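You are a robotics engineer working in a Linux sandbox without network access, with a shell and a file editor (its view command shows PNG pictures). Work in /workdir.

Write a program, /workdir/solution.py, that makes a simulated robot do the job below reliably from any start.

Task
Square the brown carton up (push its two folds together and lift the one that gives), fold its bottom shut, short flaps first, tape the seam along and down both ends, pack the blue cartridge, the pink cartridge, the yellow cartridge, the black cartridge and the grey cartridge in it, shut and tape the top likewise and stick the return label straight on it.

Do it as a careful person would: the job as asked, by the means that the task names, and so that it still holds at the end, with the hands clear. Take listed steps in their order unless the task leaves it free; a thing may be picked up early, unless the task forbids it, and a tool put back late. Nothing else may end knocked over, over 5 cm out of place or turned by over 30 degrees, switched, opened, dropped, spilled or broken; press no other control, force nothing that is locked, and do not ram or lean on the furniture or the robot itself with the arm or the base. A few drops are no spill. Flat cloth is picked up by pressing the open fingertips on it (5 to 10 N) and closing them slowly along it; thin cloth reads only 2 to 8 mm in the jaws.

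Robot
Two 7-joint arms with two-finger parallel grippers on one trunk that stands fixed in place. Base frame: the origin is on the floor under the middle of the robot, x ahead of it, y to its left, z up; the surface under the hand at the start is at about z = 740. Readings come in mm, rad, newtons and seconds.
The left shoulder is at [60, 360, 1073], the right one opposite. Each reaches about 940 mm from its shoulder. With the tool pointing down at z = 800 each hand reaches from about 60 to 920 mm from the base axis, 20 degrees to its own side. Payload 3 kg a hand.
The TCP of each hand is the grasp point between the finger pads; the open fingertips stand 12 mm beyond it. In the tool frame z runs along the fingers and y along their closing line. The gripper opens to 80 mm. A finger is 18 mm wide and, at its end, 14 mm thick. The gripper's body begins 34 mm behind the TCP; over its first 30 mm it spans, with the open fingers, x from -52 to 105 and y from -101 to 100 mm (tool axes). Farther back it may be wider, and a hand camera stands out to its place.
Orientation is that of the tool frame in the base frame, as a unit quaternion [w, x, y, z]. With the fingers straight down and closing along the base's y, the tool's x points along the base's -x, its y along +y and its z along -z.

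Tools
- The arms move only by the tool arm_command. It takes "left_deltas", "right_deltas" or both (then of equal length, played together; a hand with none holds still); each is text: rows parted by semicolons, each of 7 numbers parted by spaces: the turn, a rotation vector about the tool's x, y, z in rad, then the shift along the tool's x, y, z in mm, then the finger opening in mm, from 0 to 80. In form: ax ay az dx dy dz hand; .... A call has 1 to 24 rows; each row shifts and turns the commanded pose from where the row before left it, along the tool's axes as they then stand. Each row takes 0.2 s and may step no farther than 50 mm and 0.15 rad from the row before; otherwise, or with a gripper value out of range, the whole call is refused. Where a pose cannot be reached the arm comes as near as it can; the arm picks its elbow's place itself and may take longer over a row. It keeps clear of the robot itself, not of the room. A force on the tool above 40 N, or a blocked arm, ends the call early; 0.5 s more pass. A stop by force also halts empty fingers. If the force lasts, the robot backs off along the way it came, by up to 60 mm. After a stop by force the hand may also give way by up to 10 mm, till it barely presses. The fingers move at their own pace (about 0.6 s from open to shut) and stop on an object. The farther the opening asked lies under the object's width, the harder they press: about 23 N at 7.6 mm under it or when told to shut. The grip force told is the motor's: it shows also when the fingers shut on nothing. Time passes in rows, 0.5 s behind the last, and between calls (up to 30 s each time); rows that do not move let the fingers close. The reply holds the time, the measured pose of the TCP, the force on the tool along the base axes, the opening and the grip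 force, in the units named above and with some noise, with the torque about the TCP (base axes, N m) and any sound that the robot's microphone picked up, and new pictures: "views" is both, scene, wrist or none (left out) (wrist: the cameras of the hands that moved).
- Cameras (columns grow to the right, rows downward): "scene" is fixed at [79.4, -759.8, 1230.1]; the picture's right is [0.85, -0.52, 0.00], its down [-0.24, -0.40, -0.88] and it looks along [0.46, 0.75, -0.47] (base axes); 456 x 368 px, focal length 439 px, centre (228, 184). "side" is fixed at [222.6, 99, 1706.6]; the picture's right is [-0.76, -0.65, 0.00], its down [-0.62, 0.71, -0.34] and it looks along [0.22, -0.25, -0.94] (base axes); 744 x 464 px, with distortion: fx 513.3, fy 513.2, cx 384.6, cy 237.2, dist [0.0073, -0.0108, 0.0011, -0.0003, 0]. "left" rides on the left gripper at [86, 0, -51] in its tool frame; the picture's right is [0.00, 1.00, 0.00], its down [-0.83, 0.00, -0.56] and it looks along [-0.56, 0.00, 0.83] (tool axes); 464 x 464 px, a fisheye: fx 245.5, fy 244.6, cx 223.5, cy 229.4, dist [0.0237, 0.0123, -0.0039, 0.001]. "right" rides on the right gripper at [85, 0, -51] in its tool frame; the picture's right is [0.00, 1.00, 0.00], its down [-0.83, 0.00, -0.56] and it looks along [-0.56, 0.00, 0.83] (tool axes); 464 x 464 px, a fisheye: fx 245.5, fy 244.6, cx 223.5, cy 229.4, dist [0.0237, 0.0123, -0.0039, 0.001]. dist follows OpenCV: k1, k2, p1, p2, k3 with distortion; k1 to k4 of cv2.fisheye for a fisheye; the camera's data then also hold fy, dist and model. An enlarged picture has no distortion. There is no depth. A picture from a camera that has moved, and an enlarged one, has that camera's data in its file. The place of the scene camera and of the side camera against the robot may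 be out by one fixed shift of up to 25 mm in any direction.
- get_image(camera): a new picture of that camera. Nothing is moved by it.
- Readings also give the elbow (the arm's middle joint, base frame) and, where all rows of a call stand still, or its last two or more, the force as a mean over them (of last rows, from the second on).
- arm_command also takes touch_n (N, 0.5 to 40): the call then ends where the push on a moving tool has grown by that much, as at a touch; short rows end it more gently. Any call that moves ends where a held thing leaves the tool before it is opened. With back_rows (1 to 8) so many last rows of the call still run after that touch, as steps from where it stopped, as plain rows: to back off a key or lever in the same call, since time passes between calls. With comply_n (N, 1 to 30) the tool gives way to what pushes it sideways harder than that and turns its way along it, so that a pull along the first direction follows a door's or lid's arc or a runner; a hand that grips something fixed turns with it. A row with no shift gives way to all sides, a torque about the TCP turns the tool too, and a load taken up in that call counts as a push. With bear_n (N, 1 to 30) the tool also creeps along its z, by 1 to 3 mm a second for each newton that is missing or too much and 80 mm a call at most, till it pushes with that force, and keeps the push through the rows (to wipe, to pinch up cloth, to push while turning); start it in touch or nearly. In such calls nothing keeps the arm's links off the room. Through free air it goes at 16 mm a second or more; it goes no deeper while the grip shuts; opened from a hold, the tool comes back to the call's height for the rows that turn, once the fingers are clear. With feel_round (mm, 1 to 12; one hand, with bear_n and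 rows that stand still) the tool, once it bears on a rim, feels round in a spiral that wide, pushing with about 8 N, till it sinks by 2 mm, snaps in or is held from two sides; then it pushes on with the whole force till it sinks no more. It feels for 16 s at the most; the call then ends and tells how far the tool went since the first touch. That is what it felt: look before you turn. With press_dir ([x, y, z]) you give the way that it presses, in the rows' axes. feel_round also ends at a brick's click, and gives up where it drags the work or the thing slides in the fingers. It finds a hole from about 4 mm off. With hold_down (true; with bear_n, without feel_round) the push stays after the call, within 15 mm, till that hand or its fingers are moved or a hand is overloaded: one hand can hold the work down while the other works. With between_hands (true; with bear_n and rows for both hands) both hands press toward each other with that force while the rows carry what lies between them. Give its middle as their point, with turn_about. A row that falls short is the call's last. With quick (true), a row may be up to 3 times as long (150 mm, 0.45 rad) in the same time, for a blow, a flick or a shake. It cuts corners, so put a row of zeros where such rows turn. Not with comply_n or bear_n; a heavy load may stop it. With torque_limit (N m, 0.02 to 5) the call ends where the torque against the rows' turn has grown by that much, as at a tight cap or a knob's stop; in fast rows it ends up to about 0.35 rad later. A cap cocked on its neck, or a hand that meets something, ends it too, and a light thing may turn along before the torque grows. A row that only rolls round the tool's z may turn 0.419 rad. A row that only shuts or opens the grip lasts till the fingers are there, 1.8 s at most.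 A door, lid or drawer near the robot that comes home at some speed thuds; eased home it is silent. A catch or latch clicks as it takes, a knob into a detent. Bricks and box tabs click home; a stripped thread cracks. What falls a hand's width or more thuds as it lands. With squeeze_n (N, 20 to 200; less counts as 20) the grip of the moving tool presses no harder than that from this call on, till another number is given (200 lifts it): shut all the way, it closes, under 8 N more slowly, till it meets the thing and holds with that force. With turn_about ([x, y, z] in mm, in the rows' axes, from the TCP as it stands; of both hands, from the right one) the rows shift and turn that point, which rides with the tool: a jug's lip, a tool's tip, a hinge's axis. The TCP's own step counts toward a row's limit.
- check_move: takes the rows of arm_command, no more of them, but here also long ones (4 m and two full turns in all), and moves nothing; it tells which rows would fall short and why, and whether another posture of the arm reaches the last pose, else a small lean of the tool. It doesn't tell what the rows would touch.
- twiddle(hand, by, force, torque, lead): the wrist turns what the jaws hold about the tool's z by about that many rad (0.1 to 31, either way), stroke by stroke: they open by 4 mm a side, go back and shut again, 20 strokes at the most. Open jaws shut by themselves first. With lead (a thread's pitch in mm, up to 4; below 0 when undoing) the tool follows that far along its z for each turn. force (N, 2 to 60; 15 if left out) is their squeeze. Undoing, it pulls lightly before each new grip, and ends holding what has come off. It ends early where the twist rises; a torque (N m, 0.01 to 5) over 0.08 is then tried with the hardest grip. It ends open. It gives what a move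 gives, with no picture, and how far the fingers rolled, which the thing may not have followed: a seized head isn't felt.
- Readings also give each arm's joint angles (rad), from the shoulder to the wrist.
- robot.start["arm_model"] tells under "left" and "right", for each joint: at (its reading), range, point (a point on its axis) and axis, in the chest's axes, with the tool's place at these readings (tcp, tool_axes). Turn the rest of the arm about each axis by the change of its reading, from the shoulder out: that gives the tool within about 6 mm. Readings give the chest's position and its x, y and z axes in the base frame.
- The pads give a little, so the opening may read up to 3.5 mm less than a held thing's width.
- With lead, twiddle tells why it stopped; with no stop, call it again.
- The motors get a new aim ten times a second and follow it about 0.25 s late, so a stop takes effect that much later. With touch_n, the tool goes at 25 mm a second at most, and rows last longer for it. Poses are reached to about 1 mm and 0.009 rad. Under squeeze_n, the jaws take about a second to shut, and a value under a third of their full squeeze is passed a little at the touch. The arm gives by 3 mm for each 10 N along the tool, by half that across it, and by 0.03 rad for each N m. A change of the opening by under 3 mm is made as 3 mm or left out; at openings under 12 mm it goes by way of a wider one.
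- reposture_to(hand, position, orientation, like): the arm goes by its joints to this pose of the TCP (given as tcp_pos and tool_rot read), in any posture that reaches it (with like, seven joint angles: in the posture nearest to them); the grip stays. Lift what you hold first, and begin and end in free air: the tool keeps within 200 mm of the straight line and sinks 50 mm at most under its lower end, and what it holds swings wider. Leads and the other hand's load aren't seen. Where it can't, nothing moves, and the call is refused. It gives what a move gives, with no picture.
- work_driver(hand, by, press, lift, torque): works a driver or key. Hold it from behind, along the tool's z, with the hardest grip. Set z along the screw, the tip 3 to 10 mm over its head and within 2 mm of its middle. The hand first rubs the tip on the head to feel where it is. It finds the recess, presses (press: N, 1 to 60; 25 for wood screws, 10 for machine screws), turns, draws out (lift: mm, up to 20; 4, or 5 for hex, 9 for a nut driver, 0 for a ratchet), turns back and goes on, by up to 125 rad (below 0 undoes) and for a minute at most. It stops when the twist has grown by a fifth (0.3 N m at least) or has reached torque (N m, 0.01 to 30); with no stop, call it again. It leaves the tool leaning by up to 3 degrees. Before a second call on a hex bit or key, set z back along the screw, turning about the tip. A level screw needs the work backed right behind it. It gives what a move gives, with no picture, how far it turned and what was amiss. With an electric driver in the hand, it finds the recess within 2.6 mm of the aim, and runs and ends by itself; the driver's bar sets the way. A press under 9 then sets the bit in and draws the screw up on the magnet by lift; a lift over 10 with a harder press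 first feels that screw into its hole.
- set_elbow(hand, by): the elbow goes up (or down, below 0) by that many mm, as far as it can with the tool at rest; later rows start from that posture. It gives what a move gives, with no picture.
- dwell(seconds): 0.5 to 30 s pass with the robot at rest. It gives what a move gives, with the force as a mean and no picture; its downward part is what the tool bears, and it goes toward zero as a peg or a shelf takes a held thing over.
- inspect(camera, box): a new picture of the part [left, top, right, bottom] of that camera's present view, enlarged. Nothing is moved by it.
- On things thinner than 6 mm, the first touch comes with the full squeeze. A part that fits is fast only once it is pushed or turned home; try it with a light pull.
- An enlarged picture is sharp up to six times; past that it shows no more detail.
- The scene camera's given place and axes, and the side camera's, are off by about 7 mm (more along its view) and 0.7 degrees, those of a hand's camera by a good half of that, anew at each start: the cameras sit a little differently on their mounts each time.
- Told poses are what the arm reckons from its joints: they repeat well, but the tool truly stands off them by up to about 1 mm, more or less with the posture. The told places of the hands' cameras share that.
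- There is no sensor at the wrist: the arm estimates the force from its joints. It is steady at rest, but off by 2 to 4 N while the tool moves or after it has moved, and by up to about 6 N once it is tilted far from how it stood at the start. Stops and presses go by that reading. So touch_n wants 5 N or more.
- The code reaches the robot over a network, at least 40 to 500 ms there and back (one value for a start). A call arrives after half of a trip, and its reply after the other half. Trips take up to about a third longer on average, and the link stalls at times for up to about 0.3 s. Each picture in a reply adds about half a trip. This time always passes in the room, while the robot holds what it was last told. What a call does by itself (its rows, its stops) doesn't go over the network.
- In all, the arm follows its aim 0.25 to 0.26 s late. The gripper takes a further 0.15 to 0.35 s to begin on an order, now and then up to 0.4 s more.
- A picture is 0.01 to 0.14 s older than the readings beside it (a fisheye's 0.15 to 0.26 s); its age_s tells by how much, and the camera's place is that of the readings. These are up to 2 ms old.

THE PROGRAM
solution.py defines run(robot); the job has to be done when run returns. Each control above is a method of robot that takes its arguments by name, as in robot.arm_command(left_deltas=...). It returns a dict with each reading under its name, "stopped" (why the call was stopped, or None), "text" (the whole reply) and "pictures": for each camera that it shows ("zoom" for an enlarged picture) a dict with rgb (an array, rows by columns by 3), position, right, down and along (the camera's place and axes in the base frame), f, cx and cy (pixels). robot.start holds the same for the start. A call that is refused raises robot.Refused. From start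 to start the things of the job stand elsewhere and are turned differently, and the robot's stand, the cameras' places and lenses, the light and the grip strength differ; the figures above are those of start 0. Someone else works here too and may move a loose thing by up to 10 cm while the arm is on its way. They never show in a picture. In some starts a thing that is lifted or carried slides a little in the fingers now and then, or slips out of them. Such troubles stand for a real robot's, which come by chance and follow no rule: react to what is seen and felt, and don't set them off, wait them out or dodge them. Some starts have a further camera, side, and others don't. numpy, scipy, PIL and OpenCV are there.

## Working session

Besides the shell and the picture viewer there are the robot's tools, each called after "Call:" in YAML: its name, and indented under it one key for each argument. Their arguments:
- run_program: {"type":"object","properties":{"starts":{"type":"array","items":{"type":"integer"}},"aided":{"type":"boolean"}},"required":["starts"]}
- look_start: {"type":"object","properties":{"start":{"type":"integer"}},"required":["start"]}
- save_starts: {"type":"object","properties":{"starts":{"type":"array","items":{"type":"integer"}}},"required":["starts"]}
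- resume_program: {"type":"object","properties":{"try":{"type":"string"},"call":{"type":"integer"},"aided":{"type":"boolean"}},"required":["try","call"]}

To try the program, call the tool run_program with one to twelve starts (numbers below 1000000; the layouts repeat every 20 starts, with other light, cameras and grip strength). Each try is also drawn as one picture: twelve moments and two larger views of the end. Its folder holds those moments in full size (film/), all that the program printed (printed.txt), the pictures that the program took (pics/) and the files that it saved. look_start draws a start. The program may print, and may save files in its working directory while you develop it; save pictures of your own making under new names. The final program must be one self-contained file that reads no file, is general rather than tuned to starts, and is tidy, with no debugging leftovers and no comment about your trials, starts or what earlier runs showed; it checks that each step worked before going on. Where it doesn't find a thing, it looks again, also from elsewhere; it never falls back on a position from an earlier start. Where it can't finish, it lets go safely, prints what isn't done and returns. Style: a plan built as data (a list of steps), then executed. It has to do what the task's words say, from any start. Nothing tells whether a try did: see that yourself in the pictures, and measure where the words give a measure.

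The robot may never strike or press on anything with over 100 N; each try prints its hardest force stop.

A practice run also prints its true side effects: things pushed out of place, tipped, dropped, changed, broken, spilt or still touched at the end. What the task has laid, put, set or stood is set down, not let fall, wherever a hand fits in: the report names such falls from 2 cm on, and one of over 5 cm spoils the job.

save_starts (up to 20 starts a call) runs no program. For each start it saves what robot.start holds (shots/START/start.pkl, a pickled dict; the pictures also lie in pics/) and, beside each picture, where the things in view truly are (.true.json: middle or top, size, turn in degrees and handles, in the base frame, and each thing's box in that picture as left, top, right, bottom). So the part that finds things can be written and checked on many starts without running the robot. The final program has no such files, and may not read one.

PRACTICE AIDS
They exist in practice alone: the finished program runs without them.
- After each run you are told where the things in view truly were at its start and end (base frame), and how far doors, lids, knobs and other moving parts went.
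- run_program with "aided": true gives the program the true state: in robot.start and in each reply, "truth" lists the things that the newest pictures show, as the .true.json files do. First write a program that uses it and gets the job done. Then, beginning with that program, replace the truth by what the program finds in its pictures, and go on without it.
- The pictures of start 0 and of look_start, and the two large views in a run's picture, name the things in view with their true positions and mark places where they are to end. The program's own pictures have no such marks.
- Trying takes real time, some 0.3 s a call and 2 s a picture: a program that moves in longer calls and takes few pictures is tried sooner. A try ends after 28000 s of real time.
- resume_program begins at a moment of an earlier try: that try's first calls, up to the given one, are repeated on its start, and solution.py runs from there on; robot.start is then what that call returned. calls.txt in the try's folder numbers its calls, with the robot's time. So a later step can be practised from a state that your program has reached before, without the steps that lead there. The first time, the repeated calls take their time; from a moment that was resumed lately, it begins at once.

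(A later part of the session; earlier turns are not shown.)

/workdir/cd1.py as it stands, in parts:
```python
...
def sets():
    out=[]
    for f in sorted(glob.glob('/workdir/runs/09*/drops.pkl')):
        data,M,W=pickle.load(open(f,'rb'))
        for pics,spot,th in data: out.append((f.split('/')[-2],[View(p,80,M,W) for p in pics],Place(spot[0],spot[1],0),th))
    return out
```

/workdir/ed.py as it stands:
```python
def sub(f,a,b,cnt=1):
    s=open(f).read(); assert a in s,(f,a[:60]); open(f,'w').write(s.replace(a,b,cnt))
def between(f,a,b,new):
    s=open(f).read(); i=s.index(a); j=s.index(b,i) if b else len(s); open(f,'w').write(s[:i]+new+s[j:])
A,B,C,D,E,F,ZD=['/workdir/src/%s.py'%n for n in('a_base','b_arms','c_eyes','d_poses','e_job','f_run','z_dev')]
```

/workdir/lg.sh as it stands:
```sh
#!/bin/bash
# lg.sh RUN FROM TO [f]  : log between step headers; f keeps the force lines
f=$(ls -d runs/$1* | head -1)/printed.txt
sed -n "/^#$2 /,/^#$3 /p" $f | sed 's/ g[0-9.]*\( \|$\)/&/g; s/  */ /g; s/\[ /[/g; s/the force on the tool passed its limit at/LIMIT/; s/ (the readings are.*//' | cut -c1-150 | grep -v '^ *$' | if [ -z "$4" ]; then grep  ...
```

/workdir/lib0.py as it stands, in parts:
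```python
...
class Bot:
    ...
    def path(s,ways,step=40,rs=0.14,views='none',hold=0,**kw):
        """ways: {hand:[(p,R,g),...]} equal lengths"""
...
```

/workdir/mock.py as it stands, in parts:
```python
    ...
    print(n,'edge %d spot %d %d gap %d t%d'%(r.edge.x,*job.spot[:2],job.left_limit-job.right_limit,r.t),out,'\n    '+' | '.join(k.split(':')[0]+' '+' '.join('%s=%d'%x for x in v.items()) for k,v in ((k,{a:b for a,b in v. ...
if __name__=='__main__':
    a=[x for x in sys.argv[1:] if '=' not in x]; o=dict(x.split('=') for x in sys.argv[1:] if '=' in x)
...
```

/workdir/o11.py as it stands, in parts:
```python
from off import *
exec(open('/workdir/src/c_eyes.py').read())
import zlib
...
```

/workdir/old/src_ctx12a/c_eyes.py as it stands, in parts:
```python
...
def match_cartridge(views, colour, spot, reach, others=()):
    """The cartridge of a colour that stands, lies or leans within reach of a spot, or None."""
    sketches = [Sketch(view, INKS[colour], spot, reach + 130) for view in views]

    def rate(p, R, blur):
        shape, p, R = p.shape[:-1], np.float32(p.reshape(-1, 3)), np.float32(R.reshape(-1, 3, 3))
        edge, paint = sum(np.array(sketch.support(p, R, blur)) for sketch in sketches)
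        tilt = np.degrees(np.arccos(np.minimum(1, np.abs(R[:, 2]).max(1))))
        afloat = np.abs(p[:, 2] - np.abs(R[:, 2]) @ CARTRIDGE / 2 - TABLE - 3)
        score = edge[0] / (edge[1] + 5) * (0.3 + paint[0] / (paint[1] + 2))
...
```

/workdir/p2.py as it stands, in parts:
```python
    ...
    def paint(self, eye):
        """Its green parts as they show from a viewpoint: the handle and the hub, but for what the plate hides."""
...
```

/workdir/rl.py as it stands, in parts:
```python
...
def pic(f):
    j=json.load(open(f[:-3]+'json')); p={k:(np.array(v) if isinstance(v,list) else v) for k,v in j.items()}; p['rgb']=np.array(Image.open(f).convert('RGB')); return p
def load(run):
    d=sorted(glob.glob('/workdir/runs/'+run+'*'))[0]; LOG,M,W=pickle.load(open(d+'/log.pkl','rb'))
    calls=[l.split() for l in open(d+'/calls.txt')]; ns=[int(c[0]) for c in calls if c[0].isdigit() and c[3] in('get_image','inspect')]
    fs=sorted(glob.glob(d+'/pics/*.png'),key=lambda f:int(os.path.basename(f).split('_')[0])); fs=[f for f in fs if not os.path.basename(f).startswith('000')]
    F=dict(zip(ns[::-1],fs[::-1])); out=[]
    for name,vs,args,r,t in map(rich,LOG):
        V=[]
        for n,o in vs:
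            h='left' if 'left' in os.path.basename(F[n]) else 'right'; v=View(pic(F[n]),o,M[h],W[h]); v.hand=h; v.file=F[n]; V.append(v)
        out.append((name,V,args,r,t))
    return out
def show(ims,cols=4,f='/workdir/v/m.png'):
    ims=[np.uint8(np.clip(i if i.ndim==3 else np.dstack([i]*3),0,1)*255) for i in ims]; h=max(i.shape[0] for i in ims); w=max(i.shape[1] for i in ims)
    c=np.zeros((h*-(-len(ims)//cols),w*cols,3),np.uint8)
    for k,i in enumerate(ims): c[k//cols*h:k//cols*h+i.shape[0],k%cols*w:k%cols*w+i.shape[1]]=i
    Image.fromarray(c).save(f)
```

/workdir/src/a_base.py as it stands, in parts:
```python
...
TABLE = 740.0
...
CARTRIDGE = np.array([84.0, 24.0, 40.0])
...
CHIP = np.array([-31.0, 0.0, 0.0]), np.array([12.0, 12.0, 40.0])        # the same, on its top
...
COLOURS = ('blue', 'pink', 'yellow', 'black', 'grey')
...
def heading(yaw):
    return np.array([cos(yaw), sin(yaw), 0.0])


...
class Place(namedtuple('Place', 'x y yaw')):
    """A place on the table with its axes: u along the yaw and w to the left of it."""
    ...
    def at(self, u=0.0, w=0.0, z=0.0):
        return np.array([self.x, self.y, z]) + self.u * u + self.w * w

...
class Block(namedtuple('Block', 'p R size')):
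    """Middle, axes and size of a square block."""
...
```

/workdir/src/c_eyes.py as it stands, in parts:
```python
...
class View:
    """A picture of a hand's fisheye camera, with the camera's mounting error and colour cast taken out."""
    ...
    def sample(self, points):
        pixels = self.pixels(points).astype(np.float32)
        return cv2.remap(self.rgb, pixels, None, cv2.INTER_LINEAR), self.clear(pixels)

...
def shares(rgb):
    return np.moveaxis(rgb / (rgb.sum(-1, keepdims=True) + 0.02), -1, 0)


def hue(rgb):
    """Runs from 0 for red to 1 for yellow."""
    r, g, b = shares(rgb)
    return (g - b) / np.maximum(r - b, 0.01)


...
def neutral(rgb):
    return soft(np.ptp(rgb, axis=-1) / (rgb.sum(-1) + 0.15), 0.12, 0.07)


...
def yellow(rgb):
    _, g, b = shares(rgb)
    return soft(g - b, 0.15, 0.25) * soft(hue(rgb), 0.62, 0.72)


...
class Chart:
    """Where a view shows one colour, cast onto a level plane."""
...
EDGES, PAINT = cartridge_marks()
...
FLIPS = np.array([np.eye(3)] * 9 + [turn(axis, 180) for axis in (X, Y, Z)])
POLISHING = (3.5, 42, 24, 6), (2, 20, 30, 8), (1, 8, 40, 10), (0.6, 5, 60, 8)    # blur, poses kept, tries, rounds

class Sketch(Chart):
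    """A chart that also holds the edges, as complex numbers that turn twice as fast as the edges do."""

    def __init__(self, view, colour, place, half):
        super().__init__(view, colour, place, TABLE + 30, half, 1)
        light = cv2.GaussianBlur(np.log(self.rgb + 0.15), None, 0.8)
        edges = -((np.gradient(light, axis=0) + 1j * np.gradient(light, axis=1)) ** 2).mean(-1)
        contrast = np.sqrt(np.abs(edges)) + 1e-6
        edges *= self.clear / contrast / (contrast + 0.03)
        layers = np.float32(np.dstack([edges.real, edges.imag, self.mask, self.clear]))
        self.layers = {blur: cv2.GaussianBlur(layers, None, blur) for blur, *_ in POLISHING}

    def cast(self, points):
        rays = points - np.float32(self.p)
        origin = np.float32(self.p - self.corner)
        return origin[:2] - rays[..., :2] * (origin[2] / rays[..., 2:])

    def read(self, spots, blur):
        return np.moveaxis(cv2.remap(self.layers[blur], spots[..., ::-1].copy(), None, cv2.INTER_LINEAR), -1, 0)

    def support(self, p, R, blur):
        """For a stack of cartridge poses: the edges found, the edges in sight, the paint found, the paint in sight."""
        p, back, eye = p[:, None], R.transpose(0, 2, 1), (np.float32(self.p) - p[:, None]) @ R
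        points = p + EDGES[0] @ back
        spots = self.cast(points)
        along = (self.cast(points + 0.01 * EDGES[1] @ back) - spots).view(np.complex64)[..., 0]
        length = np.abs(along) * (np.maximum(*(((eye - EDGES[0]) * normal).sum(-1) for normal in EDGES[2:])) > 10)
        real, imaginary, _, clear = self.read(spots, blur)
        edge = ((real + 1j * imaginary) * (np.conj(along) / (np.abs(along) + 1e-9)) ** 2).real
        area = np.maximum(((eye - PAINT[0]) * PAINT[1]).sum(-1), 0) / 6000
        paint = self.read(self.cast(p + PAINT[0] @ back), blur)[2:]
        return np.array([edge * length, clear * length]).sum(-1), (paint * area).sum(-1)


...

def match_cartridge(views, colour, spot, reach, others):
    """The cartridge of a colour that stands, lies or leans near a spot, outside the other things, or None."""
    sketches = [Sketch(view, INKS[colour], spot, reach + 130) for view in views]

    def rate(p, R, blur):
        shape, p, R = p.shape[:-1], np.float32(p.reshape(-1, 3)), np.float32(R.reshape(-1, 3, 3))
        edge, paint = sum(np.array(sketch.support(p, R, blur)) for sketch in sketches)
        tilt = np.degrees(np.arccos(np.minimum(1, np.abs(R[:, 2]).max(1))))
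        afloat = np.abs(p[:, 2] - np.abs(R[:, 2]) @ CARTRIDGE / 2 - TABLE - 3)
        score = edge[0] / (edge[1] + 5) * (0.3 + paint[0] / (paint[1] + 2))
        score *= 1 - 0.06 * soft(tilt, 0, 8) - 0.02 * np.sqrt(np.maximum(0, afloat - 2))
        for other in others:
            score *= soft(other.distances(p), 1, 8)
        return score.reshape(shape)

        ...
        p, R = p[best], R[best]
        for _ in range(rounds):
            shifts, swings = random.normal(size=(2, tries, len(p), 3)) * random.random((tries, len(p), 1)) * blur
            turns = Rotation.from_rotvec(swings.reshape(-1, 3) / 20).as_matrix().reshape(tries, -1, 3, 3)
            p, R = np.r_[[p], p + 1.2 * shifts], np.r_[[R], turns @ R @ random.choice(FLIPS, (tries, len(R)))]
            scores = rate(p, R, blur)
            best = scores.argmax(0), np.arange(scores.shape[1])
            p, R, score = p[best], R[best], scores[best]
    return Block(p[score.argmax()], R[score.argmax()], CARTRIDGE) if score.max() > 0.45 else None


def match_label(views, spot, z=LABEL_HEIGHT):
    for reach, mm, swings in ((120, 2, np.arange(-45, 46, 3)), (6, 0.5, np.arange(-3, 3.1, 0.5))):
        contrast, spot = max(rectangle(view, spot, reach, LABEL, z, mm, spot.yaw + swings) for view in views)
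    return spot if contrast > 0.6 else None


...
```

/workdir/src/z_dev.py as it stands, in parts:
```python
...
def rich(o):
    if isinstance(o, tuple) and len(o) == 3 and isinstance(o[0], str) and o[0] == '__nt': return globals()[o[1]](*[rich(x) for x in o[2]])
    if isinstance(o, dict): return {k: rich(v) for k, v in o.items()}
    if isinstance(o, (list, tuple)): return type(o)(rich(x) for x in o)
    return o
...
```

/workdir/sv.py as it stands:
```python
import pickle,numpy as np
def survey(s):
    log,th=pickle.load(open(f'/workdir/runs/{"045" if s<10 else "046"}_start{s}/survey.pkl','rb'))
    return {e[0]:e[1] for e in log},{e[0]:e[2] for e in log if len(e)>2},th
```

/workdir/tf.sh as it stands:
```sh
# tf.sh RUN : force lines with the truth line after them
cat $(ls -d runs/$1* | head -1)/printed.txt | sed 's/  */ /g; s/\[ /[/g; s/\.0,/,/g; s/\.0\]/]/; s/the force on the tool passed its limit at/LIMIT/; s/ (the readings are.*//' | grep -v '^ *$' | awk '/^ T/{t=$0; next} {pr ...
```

```bash
cd /workdir; ./tf.sh 113; ls runs/113_start38/pics
```

```text
#2 square @38 t0 
 42 l [438 -39 754] F[0 32 11] g50.0 r [436 -426 755] F[-1 -33 1] g50.0  
 43 l [438 -39 754] F[0 31 11] g50.0 r [436 -424 769] F[-1 -29 1] g50.0  
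 45 l [436 -126 757] F[2 4 -1] g50.0 r [436 -443 877] F[-1 -3 2] g50.0   T [436, -249, 745] 1 [('le', 62.8)]
 47 l [436 -150 760] F[2 4 -1] g50.0 r [436 -445 888] F[0 -2 0] g50.0   T [436, -275, 746] 2 [('le', 73.4)]
 51 l [437 -156 760] F[2 4 -2] g50.0 r [436 -445 890] F[0 -3 0] g50.0   T [436, -281, 746] 2 [('le', 75.7)]
 53 l [436 -162 760] F[1 3 1] g50.0 r [436 -445 892] F[-1 -1 1] g50.0   T [436, -286, 742] 0 [('le', 75.7)]
 56 l [437 -165 760] F[0 4 1] g50.0 r [435 -444 894] F[0 -2 0] g50.0   T [436, -291, 742] 0 [('le', 77.4)]
 58 l [436 -170 760] F[1 4 1] g50.0 r [435 -445 895] F[-1 -2 1] g50.0   T [436, -295, 743] 0 [('le', 78.8)]
 60 l [436 -180 760] F[2 6 0] g50.0 r [436 -445 898] F[-1 -3 0] g50.0   T [436, -308, 743] 1 [('le', 84.0)]
 68 carton 0.75 (437 -176 -90) s30 err 1.3 -0.2 -0.3 | wall 30  
#3 overfold @68 t121 
 73 l [438 -52 754] F[1 9 2] g50.0 r [436 -411 819] F[0 -7 4] g24.6  
 74 l [438 -149 758] F[1 3 -1] g50.0 r [436 -432 892] F[-2 -3 4] g25.4/6  
 75 l [437 -189 759] F[0 5 -2] g50.0 r [436 -436 902] F[0 -4 2] g25.1/4  
 76 r [436 -437 901] F[-2 -4 18] g25.2/5  
 82 r [436 -448 901] F[0 0 5] g24.2  
 83 r [436 -448 901] F[0 0 5] g24.2  
 90 carton 0.72 (436 -324 -90) s87 err 0.7 -2.0 -0.4 | wall 88  
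END t172  
048_right.json
048_right.png
057_scene.json
057_scene.png
059_scene.json
059_scene.png
060_scene.json
060_scene.png
061_zoom.json
061_zoom.png
063_scene.json
063_scene.png
065_scene.json
065_scene.png
066_zoom.json
066_zoom.png
068_scene.json
068_scene.png
070_scene.json
070_scene.png
072_scene.json
072_scene.png
080_left.json
080_left.png
081_right.json
081_right.png
108_left.json
108_left.png
109_right.json
109_right.png
```

```bash
cd /workdir
./lg.sh 108_start69 0 1; ./lg.sh 108_start69 13 18 | cut -c1-140; ./lg.sh 108_start64 17 18
```

```text
#0 survey @0 t0
 21 grey [517. 112. 764.] tilt 5 err [-145.8 76.9 0.4]
 21 gun (485 -593 7)
#1 centre_flat @21 t30
#13 pack @261 t653
 269 blue [439. 30. 764.] tilt 0 err [0.2 0.4 0.1]
 290 carton 0.69 (442 -268 -112) s93 L-80 -85 S-0 2 err 0.9 0.6 0.3 | wall 88 -86 -81 0 -0
 290 contents blue 14 blu(-5 -32)
#14 pack @290 t715
 298 grey NOT FOUND [663.0, 35.0, 764.0]
 298 pink [495. 32. 763.] tilt 0 err [0.4 0.6 -0.8]
 320 carton 0.69 (442 -267 -112) s93 L-81 -85 S0 2 err 0.2 0.6 0.3 | wall 88 -86 -81 0 -0
 320 contents pink 17 blu(-1 -58) pin(-4 32)
#15 pack @320 t784
 328 grey NOT FOUND [663.0, 35.0, 764.0]
 328 yellow [552. 33. 763.] tilt 0 err [0.7 0.3 -1.1]
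FAILED 334 [('pack', 1895), ('take_cartridge', 1849)]
Could not pack the yellow cartridge: stopped in row 5 (left hand): the held thing left the tool; the commanded pose is now the measured one
#15 pack @338 t829
 343 carton 0.69 (441 -268 -112) s93 L-80 -85 S0 2 err 1.1 0.4 0.2 | wall 88 -86 -81 0 -0
 343 contents yellow 0 blu(-2 -57) pin(-5 32)
 351 grey NOT FOUND [663.0, 35.0, 764.0]
 351 yellow [553. 22. 764.] tilt 0 err [-0. 0.8 -1.6]
 351 contents yellow 0 blu(-2 -57) pin(-5 32)
 373 carton 0.69 (442 -268 -112) s93 L-80 -85 S1 2 err 0.5 0.5 0.2 | wall 88 -86 -81 0 -0
 373 contents yellow 20 blu(-2 -58) pin(-5 56) yel(6 31)
#16 pack @373 t903
 381 black [608. 33. 763.] tilt 1 err [0.9 -0.9 -1.4]
 403 carton 0.70 (442 -268 -112) s93 L-80 -85 S1 2 err 0.5 0.5 0.3 | wall 88 -86 -81 0 -0
 403 contents black 11 blu(-2 -58) pin(-5 62) yel(5 38) bla(-4 13)
#17 pack @403 t966
 411 grey NOT FOUND [663.0, 35.0, 764.0]
 419 grey NOT FOUND [663.0, 35.0, 764.0]
 427 grey NOT FOUND [663.0, 35.0, 764.0]
 435 grey NOT FOUND [663.0, 35.0, 764.0]
 443 grey NOT FOUND [663.0, 35.0, 764.0]
FAILED 443 [('pack', 1890), ('find_cartridge', 1418)]
Could not pack the grey cartridge: the grey cartridge is not to be seen
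#17 pack @445 t1042
 450 carton 0.70 (442 -268 -112) s93 L-80 -85 S1 2 err 0.4 0.6 0.3 | wall 88 -86 -81 0 -0
 458 grey NOT FOUND [663.0, 35.0, 764.0]
 466 grey NOT FOUND [663.0, 35.0, 764.0]
 474 grey NOT FOUND [663.0, 35.0, 764.0]
 482 grey [664. 35. 764.] tilt 0 err [0.8 0.2 0.2]
 490 grey NOT FOUND [663.0, 35.0, 764.0]
 498 grey NOT FOUND [663.0, 35.0, 764.0]
FAILED 498 [('pack', 1890), ('find_cartridge', 1418)]
Could not pack the grey cartridge: the grey cartridge is not to be seen
#17 pack @500 t1141
 505 carton 0.69 (442 -268 -112) s93 L-80 -85 S1 3 err 0.4 0.4 0.2 | wall 88 -86 -81 0 -0
 513 grey NOT FOUND [663.0, 35.0, 764.0]
 521 grey [663. 23. 766.] tilt 3 err [0.4 -11.6 2.1]
 529 grey NOT FOUND [663.0, 35.0, 764.0]
 537 grey NOT FOUND [663.0, 35.0, 764.0]
 545 grey [687. 39. 765.] tilt 1 err [23.9 3.5 0.8]
 553 grey NOT FOUND [663.0, 35.0, 764.0]
 561 grey NOT FOUND [663.0, 35.0, 764.0]
FAILED 561 [('pack', 1890), ('find_cartridge', 1418)]
Could not pack the grey cartridge: the grey cartridge is not to be seen
#17 pack @563 t1253
 568 carton 0.69 (442 -268 -112) s93 L-80 -85 S1 2 err 0.4 0.5 0.2 | wall 88 -86 -81 0 -0
 576 grey [687. 33. 763.] tilt 1 err [23.8 -1.9 -0.6]
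FAILED 580 [('pack', 1895), ('take_cartridge', 1835)]
Could not pack the grey cartridge: the fingers met something on their way down
LEFT 10
END t1295 [(15, 'stopped in row 5 (left hand): the held thing left '), (17, 'the grey cartridge is not to be seen'), (17, 'the grey cartridg
#17 pack @379 t833
 387 grey NOT FOUND [684.0, 67.0, 764.0]
 395 grey NOT FOUND [684.0, 67.0, 764.0]
 403 grey NOT FOUND [684.0, 67.0, 764.0]
 411 grey NOT FOUND [684.0, 67.0, 764.0]
 419 grey NOT FOUND [684.0, 67.0, 764.0]
FAILED 419 [('pack', 1890), ('find_cartridge', 1418)]
Could not pack the grey cartridge: the grey cartridge is not to be seen
#17 pack @421 t902
 426 carton 0.70 (482 -224 -107) s92 L-82 -82 S1 1 err 0.3 -0.3 0.3 | wall 88 -83 -83 0 -0
 434 grey NOT FOUND [684.0, 67.0, 764.0]
 442 grey NOT FOUND [684.0, 67.0, 764.0]
 450 grey NOT FOUND [684.0, 67.0, 764.0]
 458 grey [684. 69. 764.] tilt 1 err [-0. 2.2 -0.3]
 466 grey [683. 69. 765.] tilt 1 err [-1. 2.3 0.8]
 488 carton 0.70 (482 -225 -107) s92 L-82 -81 S0 1 err 0.7 -0.3 0.3 | wall 88 -83 -83 0 -0
 488 contents grey 20 blu(-0 -57) pin(5 61) yel(6 37) bla(7 13) gre(-3 -12)
#18 fold_short @488 t1015
```

```bash
cd /workdir; cat > g1.py <<'EOF'
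from rl import *
ims=[]
for run in('108_start69','108_start64'):
    L=[e for e in load(run) if e[0]=='match_cartridge' and e[2][0]=='grey']
    e=[e for e in L if len(e[1])==3 and e[2][2]==90][0] if 0 else [e for e in L if len(e[1])==3][-1 if 0 else 3]
    T=e[4]['grey cartridge']; P=Place(*T['centre'][:2],0); print(run,len(L),e[2][:2],T['centre'],T['yaw'])
    for v in e[1]:
        c=Chart(v,grey,P,TABLE+30,80,0.6); ims+=[c.rgb]
    ims+=[c.mask]
show(ims,4)
EOF
python3 g1.py
```

```text
108_start69 23 ['grey', Place(x=np.float64(517.1522862201276), y=np.float64(111.86287341349924), yaw=0)] [663.0, 35.0, 764.0] -91.0
108_start64 13 ['grey', Place(x=np.float64(553.9304138271488), y=np.float64(39.74513451478148), yaw=0)] [684.0, 67.0, 764.0] -95.0
```

View /workdir/v/m.png

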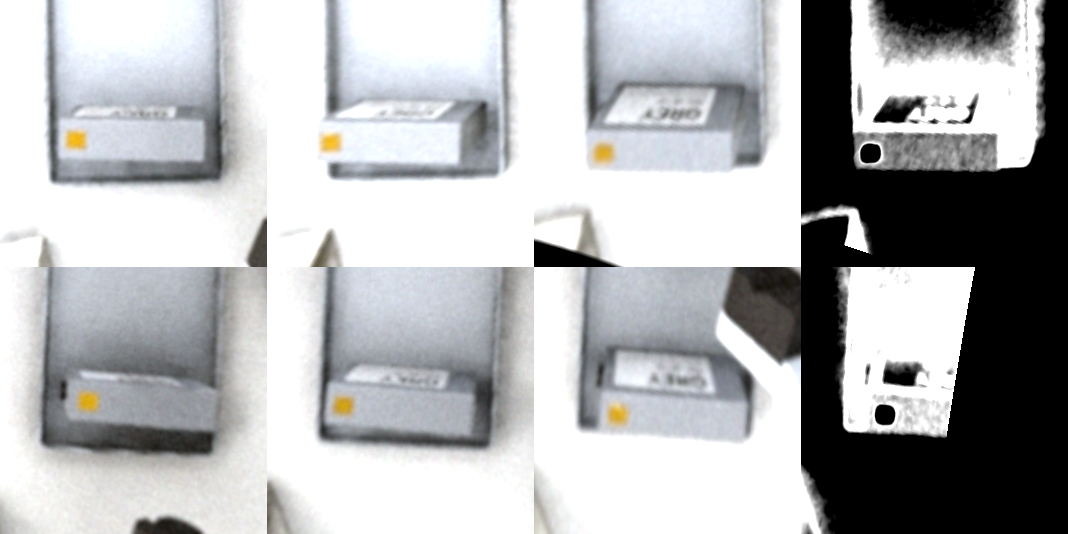

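```bash
cd /workdir; cat > g2.py <<'EOF'
"""collect cartridge cases"""
from rl import *
cases=[]
for d in sorted(glob.glob('runs/09[0-9]_*')+glob.glob('runs/10[0-8]_*')):
    run=os.path.basename(d)
    if not os.path.exists(d+'/log.pkl') or 'pack' not in open(d+'/printed.txt').read(): continue
    try:
        LOG,M,W=pickle.load(open(d+'/log.pkl','rb'))
        calls=[l.split() for l in open(d+'/calls.txt')]; ns=[int(c[0]) for c in calls if c[0].isdigit() and c[3] in('get_image','inspect')]
        fs=sorted(glob.glob(d+'/pics/*.png'),key=lambda f:int(os.path.basename(f).split('_')[0])); fs=[f for f in fs if not os.path.basename(f).startswith('000')]
        F=dict(zip(ns[::-1],fs[::-1])); k=0
        for name,vs,args,r,t in LOG:
            if name!='match_cartridge': continue
            a=rich(args); T=t.get(a[0]+' cartridge')
            if not T or any(n not in F for n,o in vs): continue
            V=[(F[n],o) for n,o in vs]; h='left' if 'left' in os.path.basename(V[0][0]) else 'right'
            cases.append(dict(run=run,n=vs[-1][0],V=V,M=M[h],W=W[h],args=args,r=r,T=T,all={c:t.get(c+' cartridge') for c in COLOURS})); k+=1
    except Exception as e: print(run,repr(e)[:80])
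pickle.dump(cases,open('cart_cases.pkl','wb')); print(len(cases),len({c['run'] for c in cases}))
print(cases[0]['args'],cases[0]['T']); print(Counter((len(c['V']),c['args'][0]) for c in cases))
EOF
python3 g2.py | cut -c1-900
```

```text
688 42
['blue', ('__nt', 'Place', [np.float64(374.0), np.float64(26.0), 0]), []] {'name': 'blue cartridge', 'centre': [320.0, 30.0, 764.0], 'size': [88.0, 24.0, 40.0], 'yaw': -93.0, 'tilt': 0, 'foot_top_z': [744.0, 784.0], 'n': 21}
Counter({(3, 'grey'): 144, (3, 'black'): 121, (3, 'pink'): 85, (3, 'yellow'): 85, (3, 'blue'): 43, (2, 'blue'): 42, (2, 'pink'): 42, (2, 'yellow'): 42, (2, 'black'): 42, (2, 'grey'): 42})
```

```bash
cd /workdir; cat > g3.py <<'EOF'
"""g3.py tag [filter] : evaluate match_cartridge on logged cases"""
import sys,time
from rl import *
from multiprocessing import Pool
src=open('/workdir/src/c_eyes.py').read(); a=src.index('def match_cartridge'); b=src.index('def match_label')
f=src[a:b]; i=f.rindex('    return Block'); exec(f[:i]+'    return Block(p[score.argmax()], R[score.argmax()], CARTRIDGE), score.max()\n')
C=pickle.load(open('cart_cases.pkl','rb'))
for i,c in enumerate(C): c['reach']=200 if len(c['V'])==2 else 30 if i+1<len(C) and C[i+1]['run']==c['run'] and C[i+1]['n']==c['n'] else 90
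def one(i):
    c=C[i]; col,spot,others=rich(c['args']); V=[View(pic(f),o,c['M'],c['W']) for f,o in c['V']]
    if col!='grey': others=[o for o in others if not(c['all']['grey'] and o.size[0]==84 and all(not t or np.linalg.norm(o.p-t['centre'])>15 for t in c['all'].values()))]
    t=time.process_time(); r,s=match_cartridge(V,col,spot,c['reach'],others)
    T=np.array(c['T']['centre']); return i,s,np.linalg.norm(r.p-T),np.linalg.norm(spot.at()[:2]-T[:2]),time.process_time()-t
if __name__=='__main__':
    flt=sys.argv[2] if len(sys.argv)>2 else 'True'
    idx=[i for i,c in enumerate(C) if eval(flt,dict(i=i,col=c['args'][0],reach=c['reach'],tilt=c['T'].get('tilt',0),run=c['run']))]
    with Pool(2) as p: R=p.map(one,idx,4)
    pickle.dump(R,open('g3_%s.pkl'%sys.argv[1],'wb')); R=np.array(R); print(len(R),'cpu %.1f'%R[:,4].mean())
    for col in COLOURS:
        for reach in(200,90,30):
            k=[j for j,i in enumerate(idx) if C[i]['args'][0]==col and C[i]['reach']==reach]
            if not k: continue
            r=R[k]; ins=r[:,3]<reach+5; good=r[:,2]<5; q=lambda x:np.percentile(x,[0,10,50,100]).round(2) if len(x) else '-'
            print(col,reach,'in reach',ins.sum(),'good',(ins&good).sum(),q(r[good,1]),'| wrong in reach',sorted(r[ins&~good,1].round(2).tolist())[::-1][:6],'| wrong out',(~ins&~good).sum(),sorted(r[~ins&~good,1].round(2).tolist())[::-1][:6])
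EOF
time python3 g3.py base "col=='grey' or i%4==0 or tilt>5"
```

```text
Still running in the background as job /tmp/bash_jobs.1000/94af526319f5 (pid 19724).
```

```bash
cat /tmp/bash_jobs.1000/94af526319f5/stdout /tmp/bash_jobs.1000/94af526319f5/stderr
```

```text
319 cpu 3.9
blue 200 in reach 17 good 16 [0.61 0.63 0.68 0.75] | wrong in reach [0.58] | wrong out 0 []
blue 90 in reach 17 good 17 [0.72 0.73 0.76 0.83] | wrong in reach [] | wrong out 0 []
pink 200 in reach 3 good 2 [0.68 0.69 0.72 0.77] | wrong in reach [0.64] | wrong out 0 []
pink 90 in reach 17 good 17 [0.72 0.73 0.76 0.83] | wrong in reach [] | wrong out 0 []
pink 30 in reach 3 good 3 [0.77 0.78 0.8  0.83] | wrong in reach [] | wrong out 0 []
yellow 200 in reach 17 good 16 [0.64 0.64 0.68 0.75] | wrong in reach [0.61] | wrong out 0 []
yellow 90 in reach 15 good 15 [0.72 0.72 0.78 0.83] | wrong in reach [] | wrong out 0 []
yellow 30 in reach 5 good 5 [0.8  0.81 0.81 0.84] | wrong in reach [] | wrong out 0 []
black 200 in reach 5 good 4 [0.48 0.48 0.51 0.56] | wrong in reach [0.62] | wrong out 0 []
black 90 in reach 19 good 19 [0.51 0.53 0.62 0.75] | wrong in reach [] | wrong out 11 [0.49, 0.43, 0.39, 0.36, 0.35, 0.35]
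black 30 in reach 4 good 4 [0.65 0.66 0.69 0.72] | wrong in reach [] | wrong out 0 []
grey 200 in reach 42 good 33 [0.52 0.53 0.6  0.67] | wrong in reach [0.67, 0.64, 0.63, 0.58, 0.57, 0.57] | wrong out 0 []
grey 90 in reach 54 good 50 [0.38 0.51 0.63 0.71] | wrong in reach [0.48, 0.45, 0.4, 0.36] | wrong out 31 [0.49, 0.45, 0.41, 0.4, 0.39, 0.38]
grey 30 in reach 42 good 42 [0.57 0.6  0.7  0.77] | wrong in reach [] | wrong out 16 [0.45, 0.42, 0.42, 0.39, 0.39, 0.36]

real	10m40.616s
user	20m47.388s
sys	0m8.179s
```

```bash
cd /workdir; cat > g4.py <<'EOF'
from rl import *
C=pickle.load(open('cart_cases.pkl','rb')); seen=set(); out=[]
for c in C:
    key=(c['run'],len(c['V']))
    if c['args'][0]!='grey' or key in seen or not c['r'] or c['T'].get('tilt'): continue
    r=rich(c['r'])
    if np.linalg.norm(r.p-c['T']['centre'])>3: continue
    seen.add(key); V=[View(pic(f),o,c['M'],c['W']) for f,o in c['V']]
    for v in V[:2]:
        best=None
        for s in(-1,1):
            pts=(np.array(c['T']['centre'])+Z*20+heading(c['T']['yaw'])*31*s)+np.array([[[a,b,0] for a in range(-2,3)] for b in range(-2,3)],float)
            rgb,cl=v.sample(pts); m=rgb.mean((0,1)); sh=shares(m)
            if cl.all() and(best is None or sh[0]-sh[2]>best[0]): best=(sh[0]-sh[2],hue(m),m.mean(),s)
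        if best: out.append((len(V),*best))
o=np.array(out)
for n in(2,3): print(n,(o[:,0]==n).sum(),np.percentile(o[o[:,0]==n,1:],[0,5,50,95,100],axis=0).T)
EOF
python3 g4.py
```

```text
2 40 [[0.14 0.19 0.31 0.38 0.41]
 [0.62 0.65 0.72 0.74 0.75]
 [0.48 0.49 0.6  0.79 0.94]
 [1.   1.   1.   1.   1.  ]]
3 72 [[-0.03  0.07  0.45  0.49  0.51]
 [-1.76 -0.06  0.75  0.77  0.98]
 [ 0.43  0.45  0.59  1.14  1.36]
 [-1.    0.1   1.    1.    1.  ]]
```

```bash
cd /workdir; python3 - <<'EOF'
from ed import *
sub(C,'''        layers = np.float32(np.dstack([edges.real, edges.imag, self.mask, self.clear]))
''','''        gold = yellow(self.rgb) * self.clear
        specks = np.maximum(0, gold - 2 * cv2.blur(gold, (31, 31)))
        layers = np.float32(np.dstack([edges.real, edges.imag, self.mask, self.clear, specks]))
''')
sub(C,'''    """A chart that also holds the edges, as complex numbers that turn twice as fast as the edges do."""
''','''    """A chart that also holds golden specks, and edges as complex numbers that turn twice as fast as the edges do."""
''')
sub(C,'''        """For a stack of cartridge poses: the edges found, the edges in sight, the paint found, the paint in sight."""
''','''        """For a stack of cartridge poses: edges found and in sight, paint found and in sight, and chips found."""
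''')
sub(C,"real, imaginary, _, clear = self.read(spots, blur)","real, imaginary, _, clear, _ = self.read(spots, blur)")
sub(C,'''        paint = self.read(self.cast(p + PAINT[0] @ back), blur)[2:]
        return np.array([edge * length, clear * length]).sum(-1), (paint * area).sum(-1)
''','''        paint = self.read(self.cast(p + PAINT[0] @ back), blur)[2:4]
        chips = self.read(self.cast(p + CHIPS @ back), blur)[4] * ((eye - CHIPS)[..., 2] * CHIPS[:, 2] > 0)
        return np.array([edge * length, clear * length]).sum(-1), (paint * area).sum(-1), chips
''')
sub(C,'''POLISHING = (3.5''','''CHIPS = np.float32(FLIPS[-4:] @ (CHIP[0] + Z * CHIP[1] / 2))        # where its chip may be, whichever way round it is
POLISHING = (3.5''')
sub(C,'''        edge, paint = sum(np.array(sketch.support(p, R, blur)) for sketch in sketches)
''','''        edge, paint, chips = map(sum, zip(*(sketch.support(p, R, blur) for sketch in sketches)))
''')
sub(C,'''(0.3 + paint[0] / (paint[1] + 2))
''','''(0.3 + paint[0] / (paint[1] + 2)) * (1 + chips.max(1) / len(views))
''')
EOF
python3 - <<'EOF'
import cv2,numpy as np
try: print(cv2.__version__, cv2.remap(np.zeros((9,9,5),np.float32),np.zeros((3,3,2),np.float32),None,cv2.INTER_LINEAR).shape)
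except Exception as e: print(e)
EOF
time python3 g3.py chip "col=='grey' and reach!=30 and i%2==0 or col=='black' and i%8==0"
```

```text
4.12.0 (3, 3, 5)
89 cpu 5.0
black 200 in reach 4 good 4 [0.62 0.67 0.87 1.01] | wrong in reach [] | wrong out 0 []
black 90 in reach 13 good 13 [0.74 0.76 0.93 1.2 ] | wrong in reach [] | wrong out 6 [0.49, 0.4, 0.39, 0.35, 0.35, 0.23]
black 30 in reach 1 good 1 [1. 1. 1. 1.] | wrong in reach [] | wrong out 0 []
grey 200 in reach 34 good 33 [0.61 0.74 0.97 1.26] | wrong in reach [0.71] | wrong out 0 []
grey 90 in reach 16 good 16 [0.63 0.66 0.97 1.23] | wrong in reach [] | wrong out 14 [0.45, 0.42, 0.41, 0.39, 0.37, 0.37]
real	3m46.596s
user	7m24.573s
sys	0m1.923s
```

```bash
cd /workdir; time python3 g3.py chip2 "tilt>5 or col=='grey' and reach==90 and i%2==1 and run>'108'" ; python3 - <<'EOF'
import pickle,numpy as np
C=pickle.load(open('/workdir/cart_cases.pkl','rb'))
for tag in('base','chip','chip2'):
    for i,s,e,d,t in pickle.load(open('/workdir/g3_%s.pkl'%tag,'rb')):
        c=C[i]
        if tag!='base' and (e>5 and (s>0.48 or d<95) or e<5 and s<0.68 or c['T'].get('tilt',0)>5) or tag=='base' and e>5 and len(c['V'])==2 and c['args'][0]!='grey': print(tag,i,c['run'],c['n'],c['args'][0],len(c['V']),'s%.2f e%.0f d%.0f'%(s,e,d),c['T']['centre'],c['T'].get('tilt'))
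EOF
```

```text
24 cpu 3.4
grey 90 in reach 14 good 13 [0.69 0.75 0.93 1.23] | wrong in reach [0.72] | wrong out 9 [0.39, 0.36, 0.35, 0.34, 0.32, 0.32]
base 144 095_start39 20 black 2 s0.62 e5 d111 [512.0, 72.0, 764.0] 0
base 252 097_start43 20 yellow 2 s0.61 e5 d54 [676.0, 44.0, 764.0] 0
base 284 097_start46 20 pink 2 s0.64 e5 d4 [504.0, 18.0, 764.0] 0
base 596 108_start67 20 blue 2 s0.58 e6 d57 [457.0, 17.0, 764.0] 0
chip 120 095_start38 356 black 3 s0.49 e285 d175 [402.0, 48.0, 764.0] 0
chip 254 097_start43 20 grey 2 s0.61 e4 d166 [788.0, 40.0, 764.0] 0
chip 328 097_start53 20 black 2 s0.62 e4 d116 [521.0, 129.0, 764.0] 0
chip 548 108_start64 20 grey 2 s0.71 e49 d166 [684.0, 67.0, 764.0] 0
chip 644 108_start69 435 grey 3 s0.66 e2 d85 [663.0, 35.0, 764.0] 0
chip 650 108_start69 490 grey 3 s0.63 e1 d1 [663.0, 35.0, 764.0] 0
chip 654 108_start69 529 grey 3 s0.66 e1 d12 [663.0, 35.0, 764.0] 0
chip2 657 108_start69 553 grey 3 s0.72 e6 d24 [663.0, 35.0, 764.0] 0
real	0m42.822s
user	1m22.707s
sys	0m0.554s
```

```bash
cd /workdir; python3 - <<'EOF'
from rl import *
C=pickle.load(open('/workdir/cart_cases.pkl','rb'))
print([(i,c['run'],c['args'][0],c['T']['centre'][2],c['T'].get('tilt')) for i,c in enumerate(C) if abs(c['T']['centre'][2]-764)>1.5][:20])
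o=[]
for i,c in enumerate(C):
    if c['args'][0]!='grey' or i%3: continue
    col,spot,others=rich(c['args']); T=np.array(c['T']['centre'])
    for f,op in c['V']:
        v=View(pic(f),op,c['M'],c['W']); ch=Chart(v,grey,spot,TABLE+30,220,4); l=ch.rgb.mean(-1)[ch.clear>0]
        rgb,cl=v.sample((T+Z*20-heading(c['T']['yaw'])*10)+np.array([[[a,b,0] for a in range(-4,5)] for b in range(-4,5)],float))
        if cl.all(): o.append((rgb.mean(),rgb.mean()/np.percentile(l,85),rgb.mean()/np.percentile(ch.rgb.mean(-1),90),np.percentile(l,85),neutral(rgb).mean()))
print(np.percentile(o,[0,2,10,50,90,98,100],axis=0).T)
EOF
```

```text
[(56, '095_start20', 'black', 766.0, 3), (57, '095_start20', 'black', 766.0, 3), (58, '095_start20', 'black', 766.0, 3), (60, '095_start20', 'black', 766.0, 3), (61, '095_start20', 'black', 766.0, 3), (63, '095_start20', 'black', 766.0, 3), (64, '095_start20', 'black', 766.0, 3), (65, '095_start20', 'black', 766.0, 3), (67, '095_start20', 'black', 766.0, 3), (68, '095_start20', 'black', 766.0, 3), (70, '095_start20', 'black', 766.0, 3), (71, '095_start20', 'black', 766.0, 3), (72, '095_start20', 'black', 766.0, 3), (74, '095_start20', 'black', 766.0, 3), (75, '095_start20', 'black', 766.0, 3), (639, '108_start69', 'yellow', 766.0, 3)]
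[[0.5  0.54 0.61 0.74 0.88 0.98 1.01]
 [0.49 0.53 0.6  0.7  0.81 0.84 0.92]
 [0.49 0.53 0.57 0.69 0.79 0.83 0.85]
 [0.8  0.89 0.94 1.06 1.22 1.31 1.42]
 [0.98 1.   1.   1.   1.   1.   1.  ]]
```

```bash
cd /workdir; python3 - <<'EOF'
from ed import *
sub(C,'''        gold = yellow(self.rgb) * self.clear
''','''        self.mask = colour(self.rgb / np.percentile(self.rgb.mean(-1), 90)) * self.clear       # whatever the exposure
        gold = yellow(self.rgb) * self.clear
''')
EOF
sed -i "s/glob.glob('runs\/09\[0-9\]_\*')+/glob.glob('runs\/0[89][0-9]_*')+/" g2.py; python3 g2.py | head -5 | cut -c1-200; python3 - <<'EOF'
import pickle
C=pickle.load(open('/workdir/cart_cases.pkl','rb'))
print([(i,c['run'],c['args'][0],c['T']['centre'][2],c['T'].get('tilt'),len(c['args'])) for i,c in enumerate(C) if c['T'].get('tilt',0)>5])
EOF
```

```text
083_start21 EOFError('Ran out of input')
083_start23 EOFError('Ran out of input')
083_start25 EOFError('Ran out of input')
756 46
['blue', ('__nt', 'Place', [np.float64(392.0), np.float64(32.0), -90])] {'name': 'blue cartridge', 'centre': [393.0, 30.0, 764.0], 'size': [88.0, 24.0, 40.0], 'yaw': -92.0, 'tilt': 0, 'foot_top_z': [7
[(38, '085_start24', 'yellow', 788.0, 90, 2), (39, '085_start24', 'yellow', 788.0, 90, 2), (40, '085_start24', 'yellow', 788.0, 90, 2), (41, '085_start24', 'yellow', 788.0, 90, 2), (42, '085_start24', 'yellow', 788.0, 90, 2), (43, '085_start24', 'yellow', 788.0, 90, 2), (44, '085_start24', 'yellow', 788.0, 90, 2), (45, '085_start24', 'yellow', 788.0, 90, 2), (46, '085_start24', 'yellow', 788.0, 90, 2), (47, '085_start24', 'yellow', 788.0, 90, 2), (48, '085_start24', 'yellow', 788.0, 90, 2), (49, '085_start24', 'yellow', 788.0, 90, 2), (50, '085_start24', 'yellow', 788.0, 90, 2), (51, '085_start24', 'yellow', 788.0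, 90, 2), (52, '085_start24', 'yellow', 788.0, 90, 2), (53, '085_start24', 'yellow', 788.0, 90, 2), (54, '085_start24', 'yellow', 788.0, 90, 2), (55, '085_start24', 'yellow', 788.0, 90, 2)]
```

```bash
cd /workdir; for f in cd1.py cd2.py cd3.py; do echo == $f; head -c 900 $f; done; ls runs | sed 's/_.*//' | uniq -c | tail -32 | tr '\n' ' '
```

```text
== cd1.py
exec(open('/workdir/rl.py').read())
def sets():
    out=[]
    for f in sorted(glob.glob('/workdir/runs/09*/drops.pkl')):
        data,M,W=pickle.load(open(f,'rb'))
        for pics,spot,th in data: out.append((f.split('/')[-2],[View(p,80,M,W) for p in pics],Place(spot[0],spot[1],0),th))
    return out
== cd2.py
exec(open('/workdir/cd1.py').read())
STICKER = np.array([61.0, 24.0, 31.0])
FLIPS = np.array([np.eye(3)] * 9 + [turn(axis, 180) for axis in (X, Y, Z)])

def tint(colour):
    def match(rgb):
        r, g, b = shares(rgb)
        neutral, light = soft(np.ptp(rgb, axis=-1) / (rgb.sum(-1) + 0.15), 0.12, 0.07), rgb.mean(-1)
        return {'blue': soft(b - r, 0.15, 0.3), 'pink': soft(r - g, 0.1, 0.25) * soft(b - g, 0.0, 0.05),
                'yellow': soft(g - b, 0.15, 0.25) * soft(hue(rgb), 0.62, 0.72),
                'black': neutral * soft(light, 0.45, 0.25), 'grey': neutral * soft(light, 0.15, 0.35) * soft(light, 0.95, 0.8)}[colour]
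    return match

def wireframe():
    rows = []
    for a, b, c in itertools.permutations(np.eye(3)):
        for s, t, share in itertools.product((-1, 1), (-1, 1), (-0.36, -0.12, 0.12, 0.36)):
            spot = a * share + (b * s + c * t) / 2
           == cd3.py
exec(open('/workdir/cd1.py').read())
import time,sys
from sv import survey
M=pickle.load(open('/workdir/mounts.pkl','rb'))
def sur(s):
    P,poses,th=survey(s); W=white_of(View(P['v2']['left'])); V=[View(P[v]['left'],80,M[s]['left'],W) for v in('v0','v1','v3','v2')]
    t0=time.time()
    shape=lambda p:[standing(p,84,24,TABLE+4,TABLE+44).corners()]
    row=Place(*np.median([rough_place(V[-1:],INKS[c],shape,Place(550,50,0),TABLE+40,320,range(-180,0,15)) for c in COLOURS[:3]],0))
    found={}
    for c in COLOURS:
        f=match_cartridge([V[1],V[3]] if len(sys.argv)>2 else V,c,row._replace(yaw=0),200,found.values())
        if f: found[c]=f
    return s,[('%.0f'%np.linalg.norm(found[c].p-th[c+' cartridge']['centre']) if c in found else '-') for c in COLOURS],round(time.time()-t0)
def one(i):
    n,V,spot,th=S[i]; found={}; out=[]
    for c in COLOURS:
        t=th[c+' cartridge']; T=np.- run 089: slips-out happen with deep central grasps too (~9% of lifts in some starts); dropped things only count if not picked up again. fallen cartridges: upright, on side, on end, tilted 7-17deg on tray rim (z754). tray is flat, no dividers. => need 6-DoF c
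      1 082       4 083       1 084       4 085       1 086       1 087       1 088       4 089       6 090       4 091       1 092       1 093       2 094       6 095       8 096      12 097       1 098       1 099       8 100       1 101       1 102      12 103       1 104       1 105      12 106       8 107      12 108       1 109       1 110       1 111       4 112       1 113 
```

```bash
cd /workdir; cat > g5.py <<'EOF'
exec(open('/workdir/cd1.py').read())
from multiprocessing import Pool
src=open('/workdir/src/c_eyes.py').read(); a=src.index('def match_cartridge'); b=src.index('def match_label')
f=src[a:b]; i=f.rindex('    return Block'); exec(f[:i]+'    return Block(p[score.argmax()], R[score.argmax()], CARTRIDGE), score.max()\n')
S=sets()
jobs=[(k,c) for k,(n,V,spot,th) in enumerate(S) for c in COLOURS if c+' cartridge' in th and th[c+' cartridge'].get('tilt',0)>5 and np.hypot(*(np.array(th[c+' cartridge']['centre'][:2])-spot[:2]))<110]
seen=set(); J=[]
for k,c in jobs:
    key=(S[k][0],c,tuple(np.round(np.array(S[k][3][c+' cartridge']['centre'])/4)))
    if key not in seen: seen.add(key); J.append((k,c))
def one(j):
    k,c=j; n,V,spot,th=S[k]; t=th[c+' cartridge']; T=np.array(t['centre'])
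    others=[Block(np.array(th[o+' cartridge']['centre']),np.eye(3),np.ones(3)*24) for o in COLOURS if o!=c and o+' cartridge' in th]
    r,s=match_cartridge(V[:3],c,Place(T[0]+15,T[1]-20,0),90,others); return '%s z%d t%d s%.2f e%.0f'%(c,T[2],t['tilt'],s,np.linalg.norm(r.p-T))
if __name__=='__main__':
    print(len(S),len(J))
    with Pool(2) as p: print(' | '.join(sorted(p.map(one,J))))
EOF
time python3 g5.py
```

```text
31 14
black z766 t90 s0.49 e4 | black z771 t10 s1.20 e3 | blue z763 t92 s0.81 e3 | blue z769 t8 s1.21 e4 | blue z771 t9 s1.11 e3 | grey z756 t90 s0.74 e2 | grey z756 t90 s0.74 e3 | grey z756 t90 s0.77 e3 | grey z756 t90 s0.95 e2 | grey z758 t90 s0.76 e2 | grey z762 t85 s0.84 e2 | grey z769 t7 s1.22 e3 | grey z769 t8 s1.13 e1 | yellow z770 t9 s0.76 e2
real	0m26.666s
user	0m45.143s
sys	0m0.653s
```

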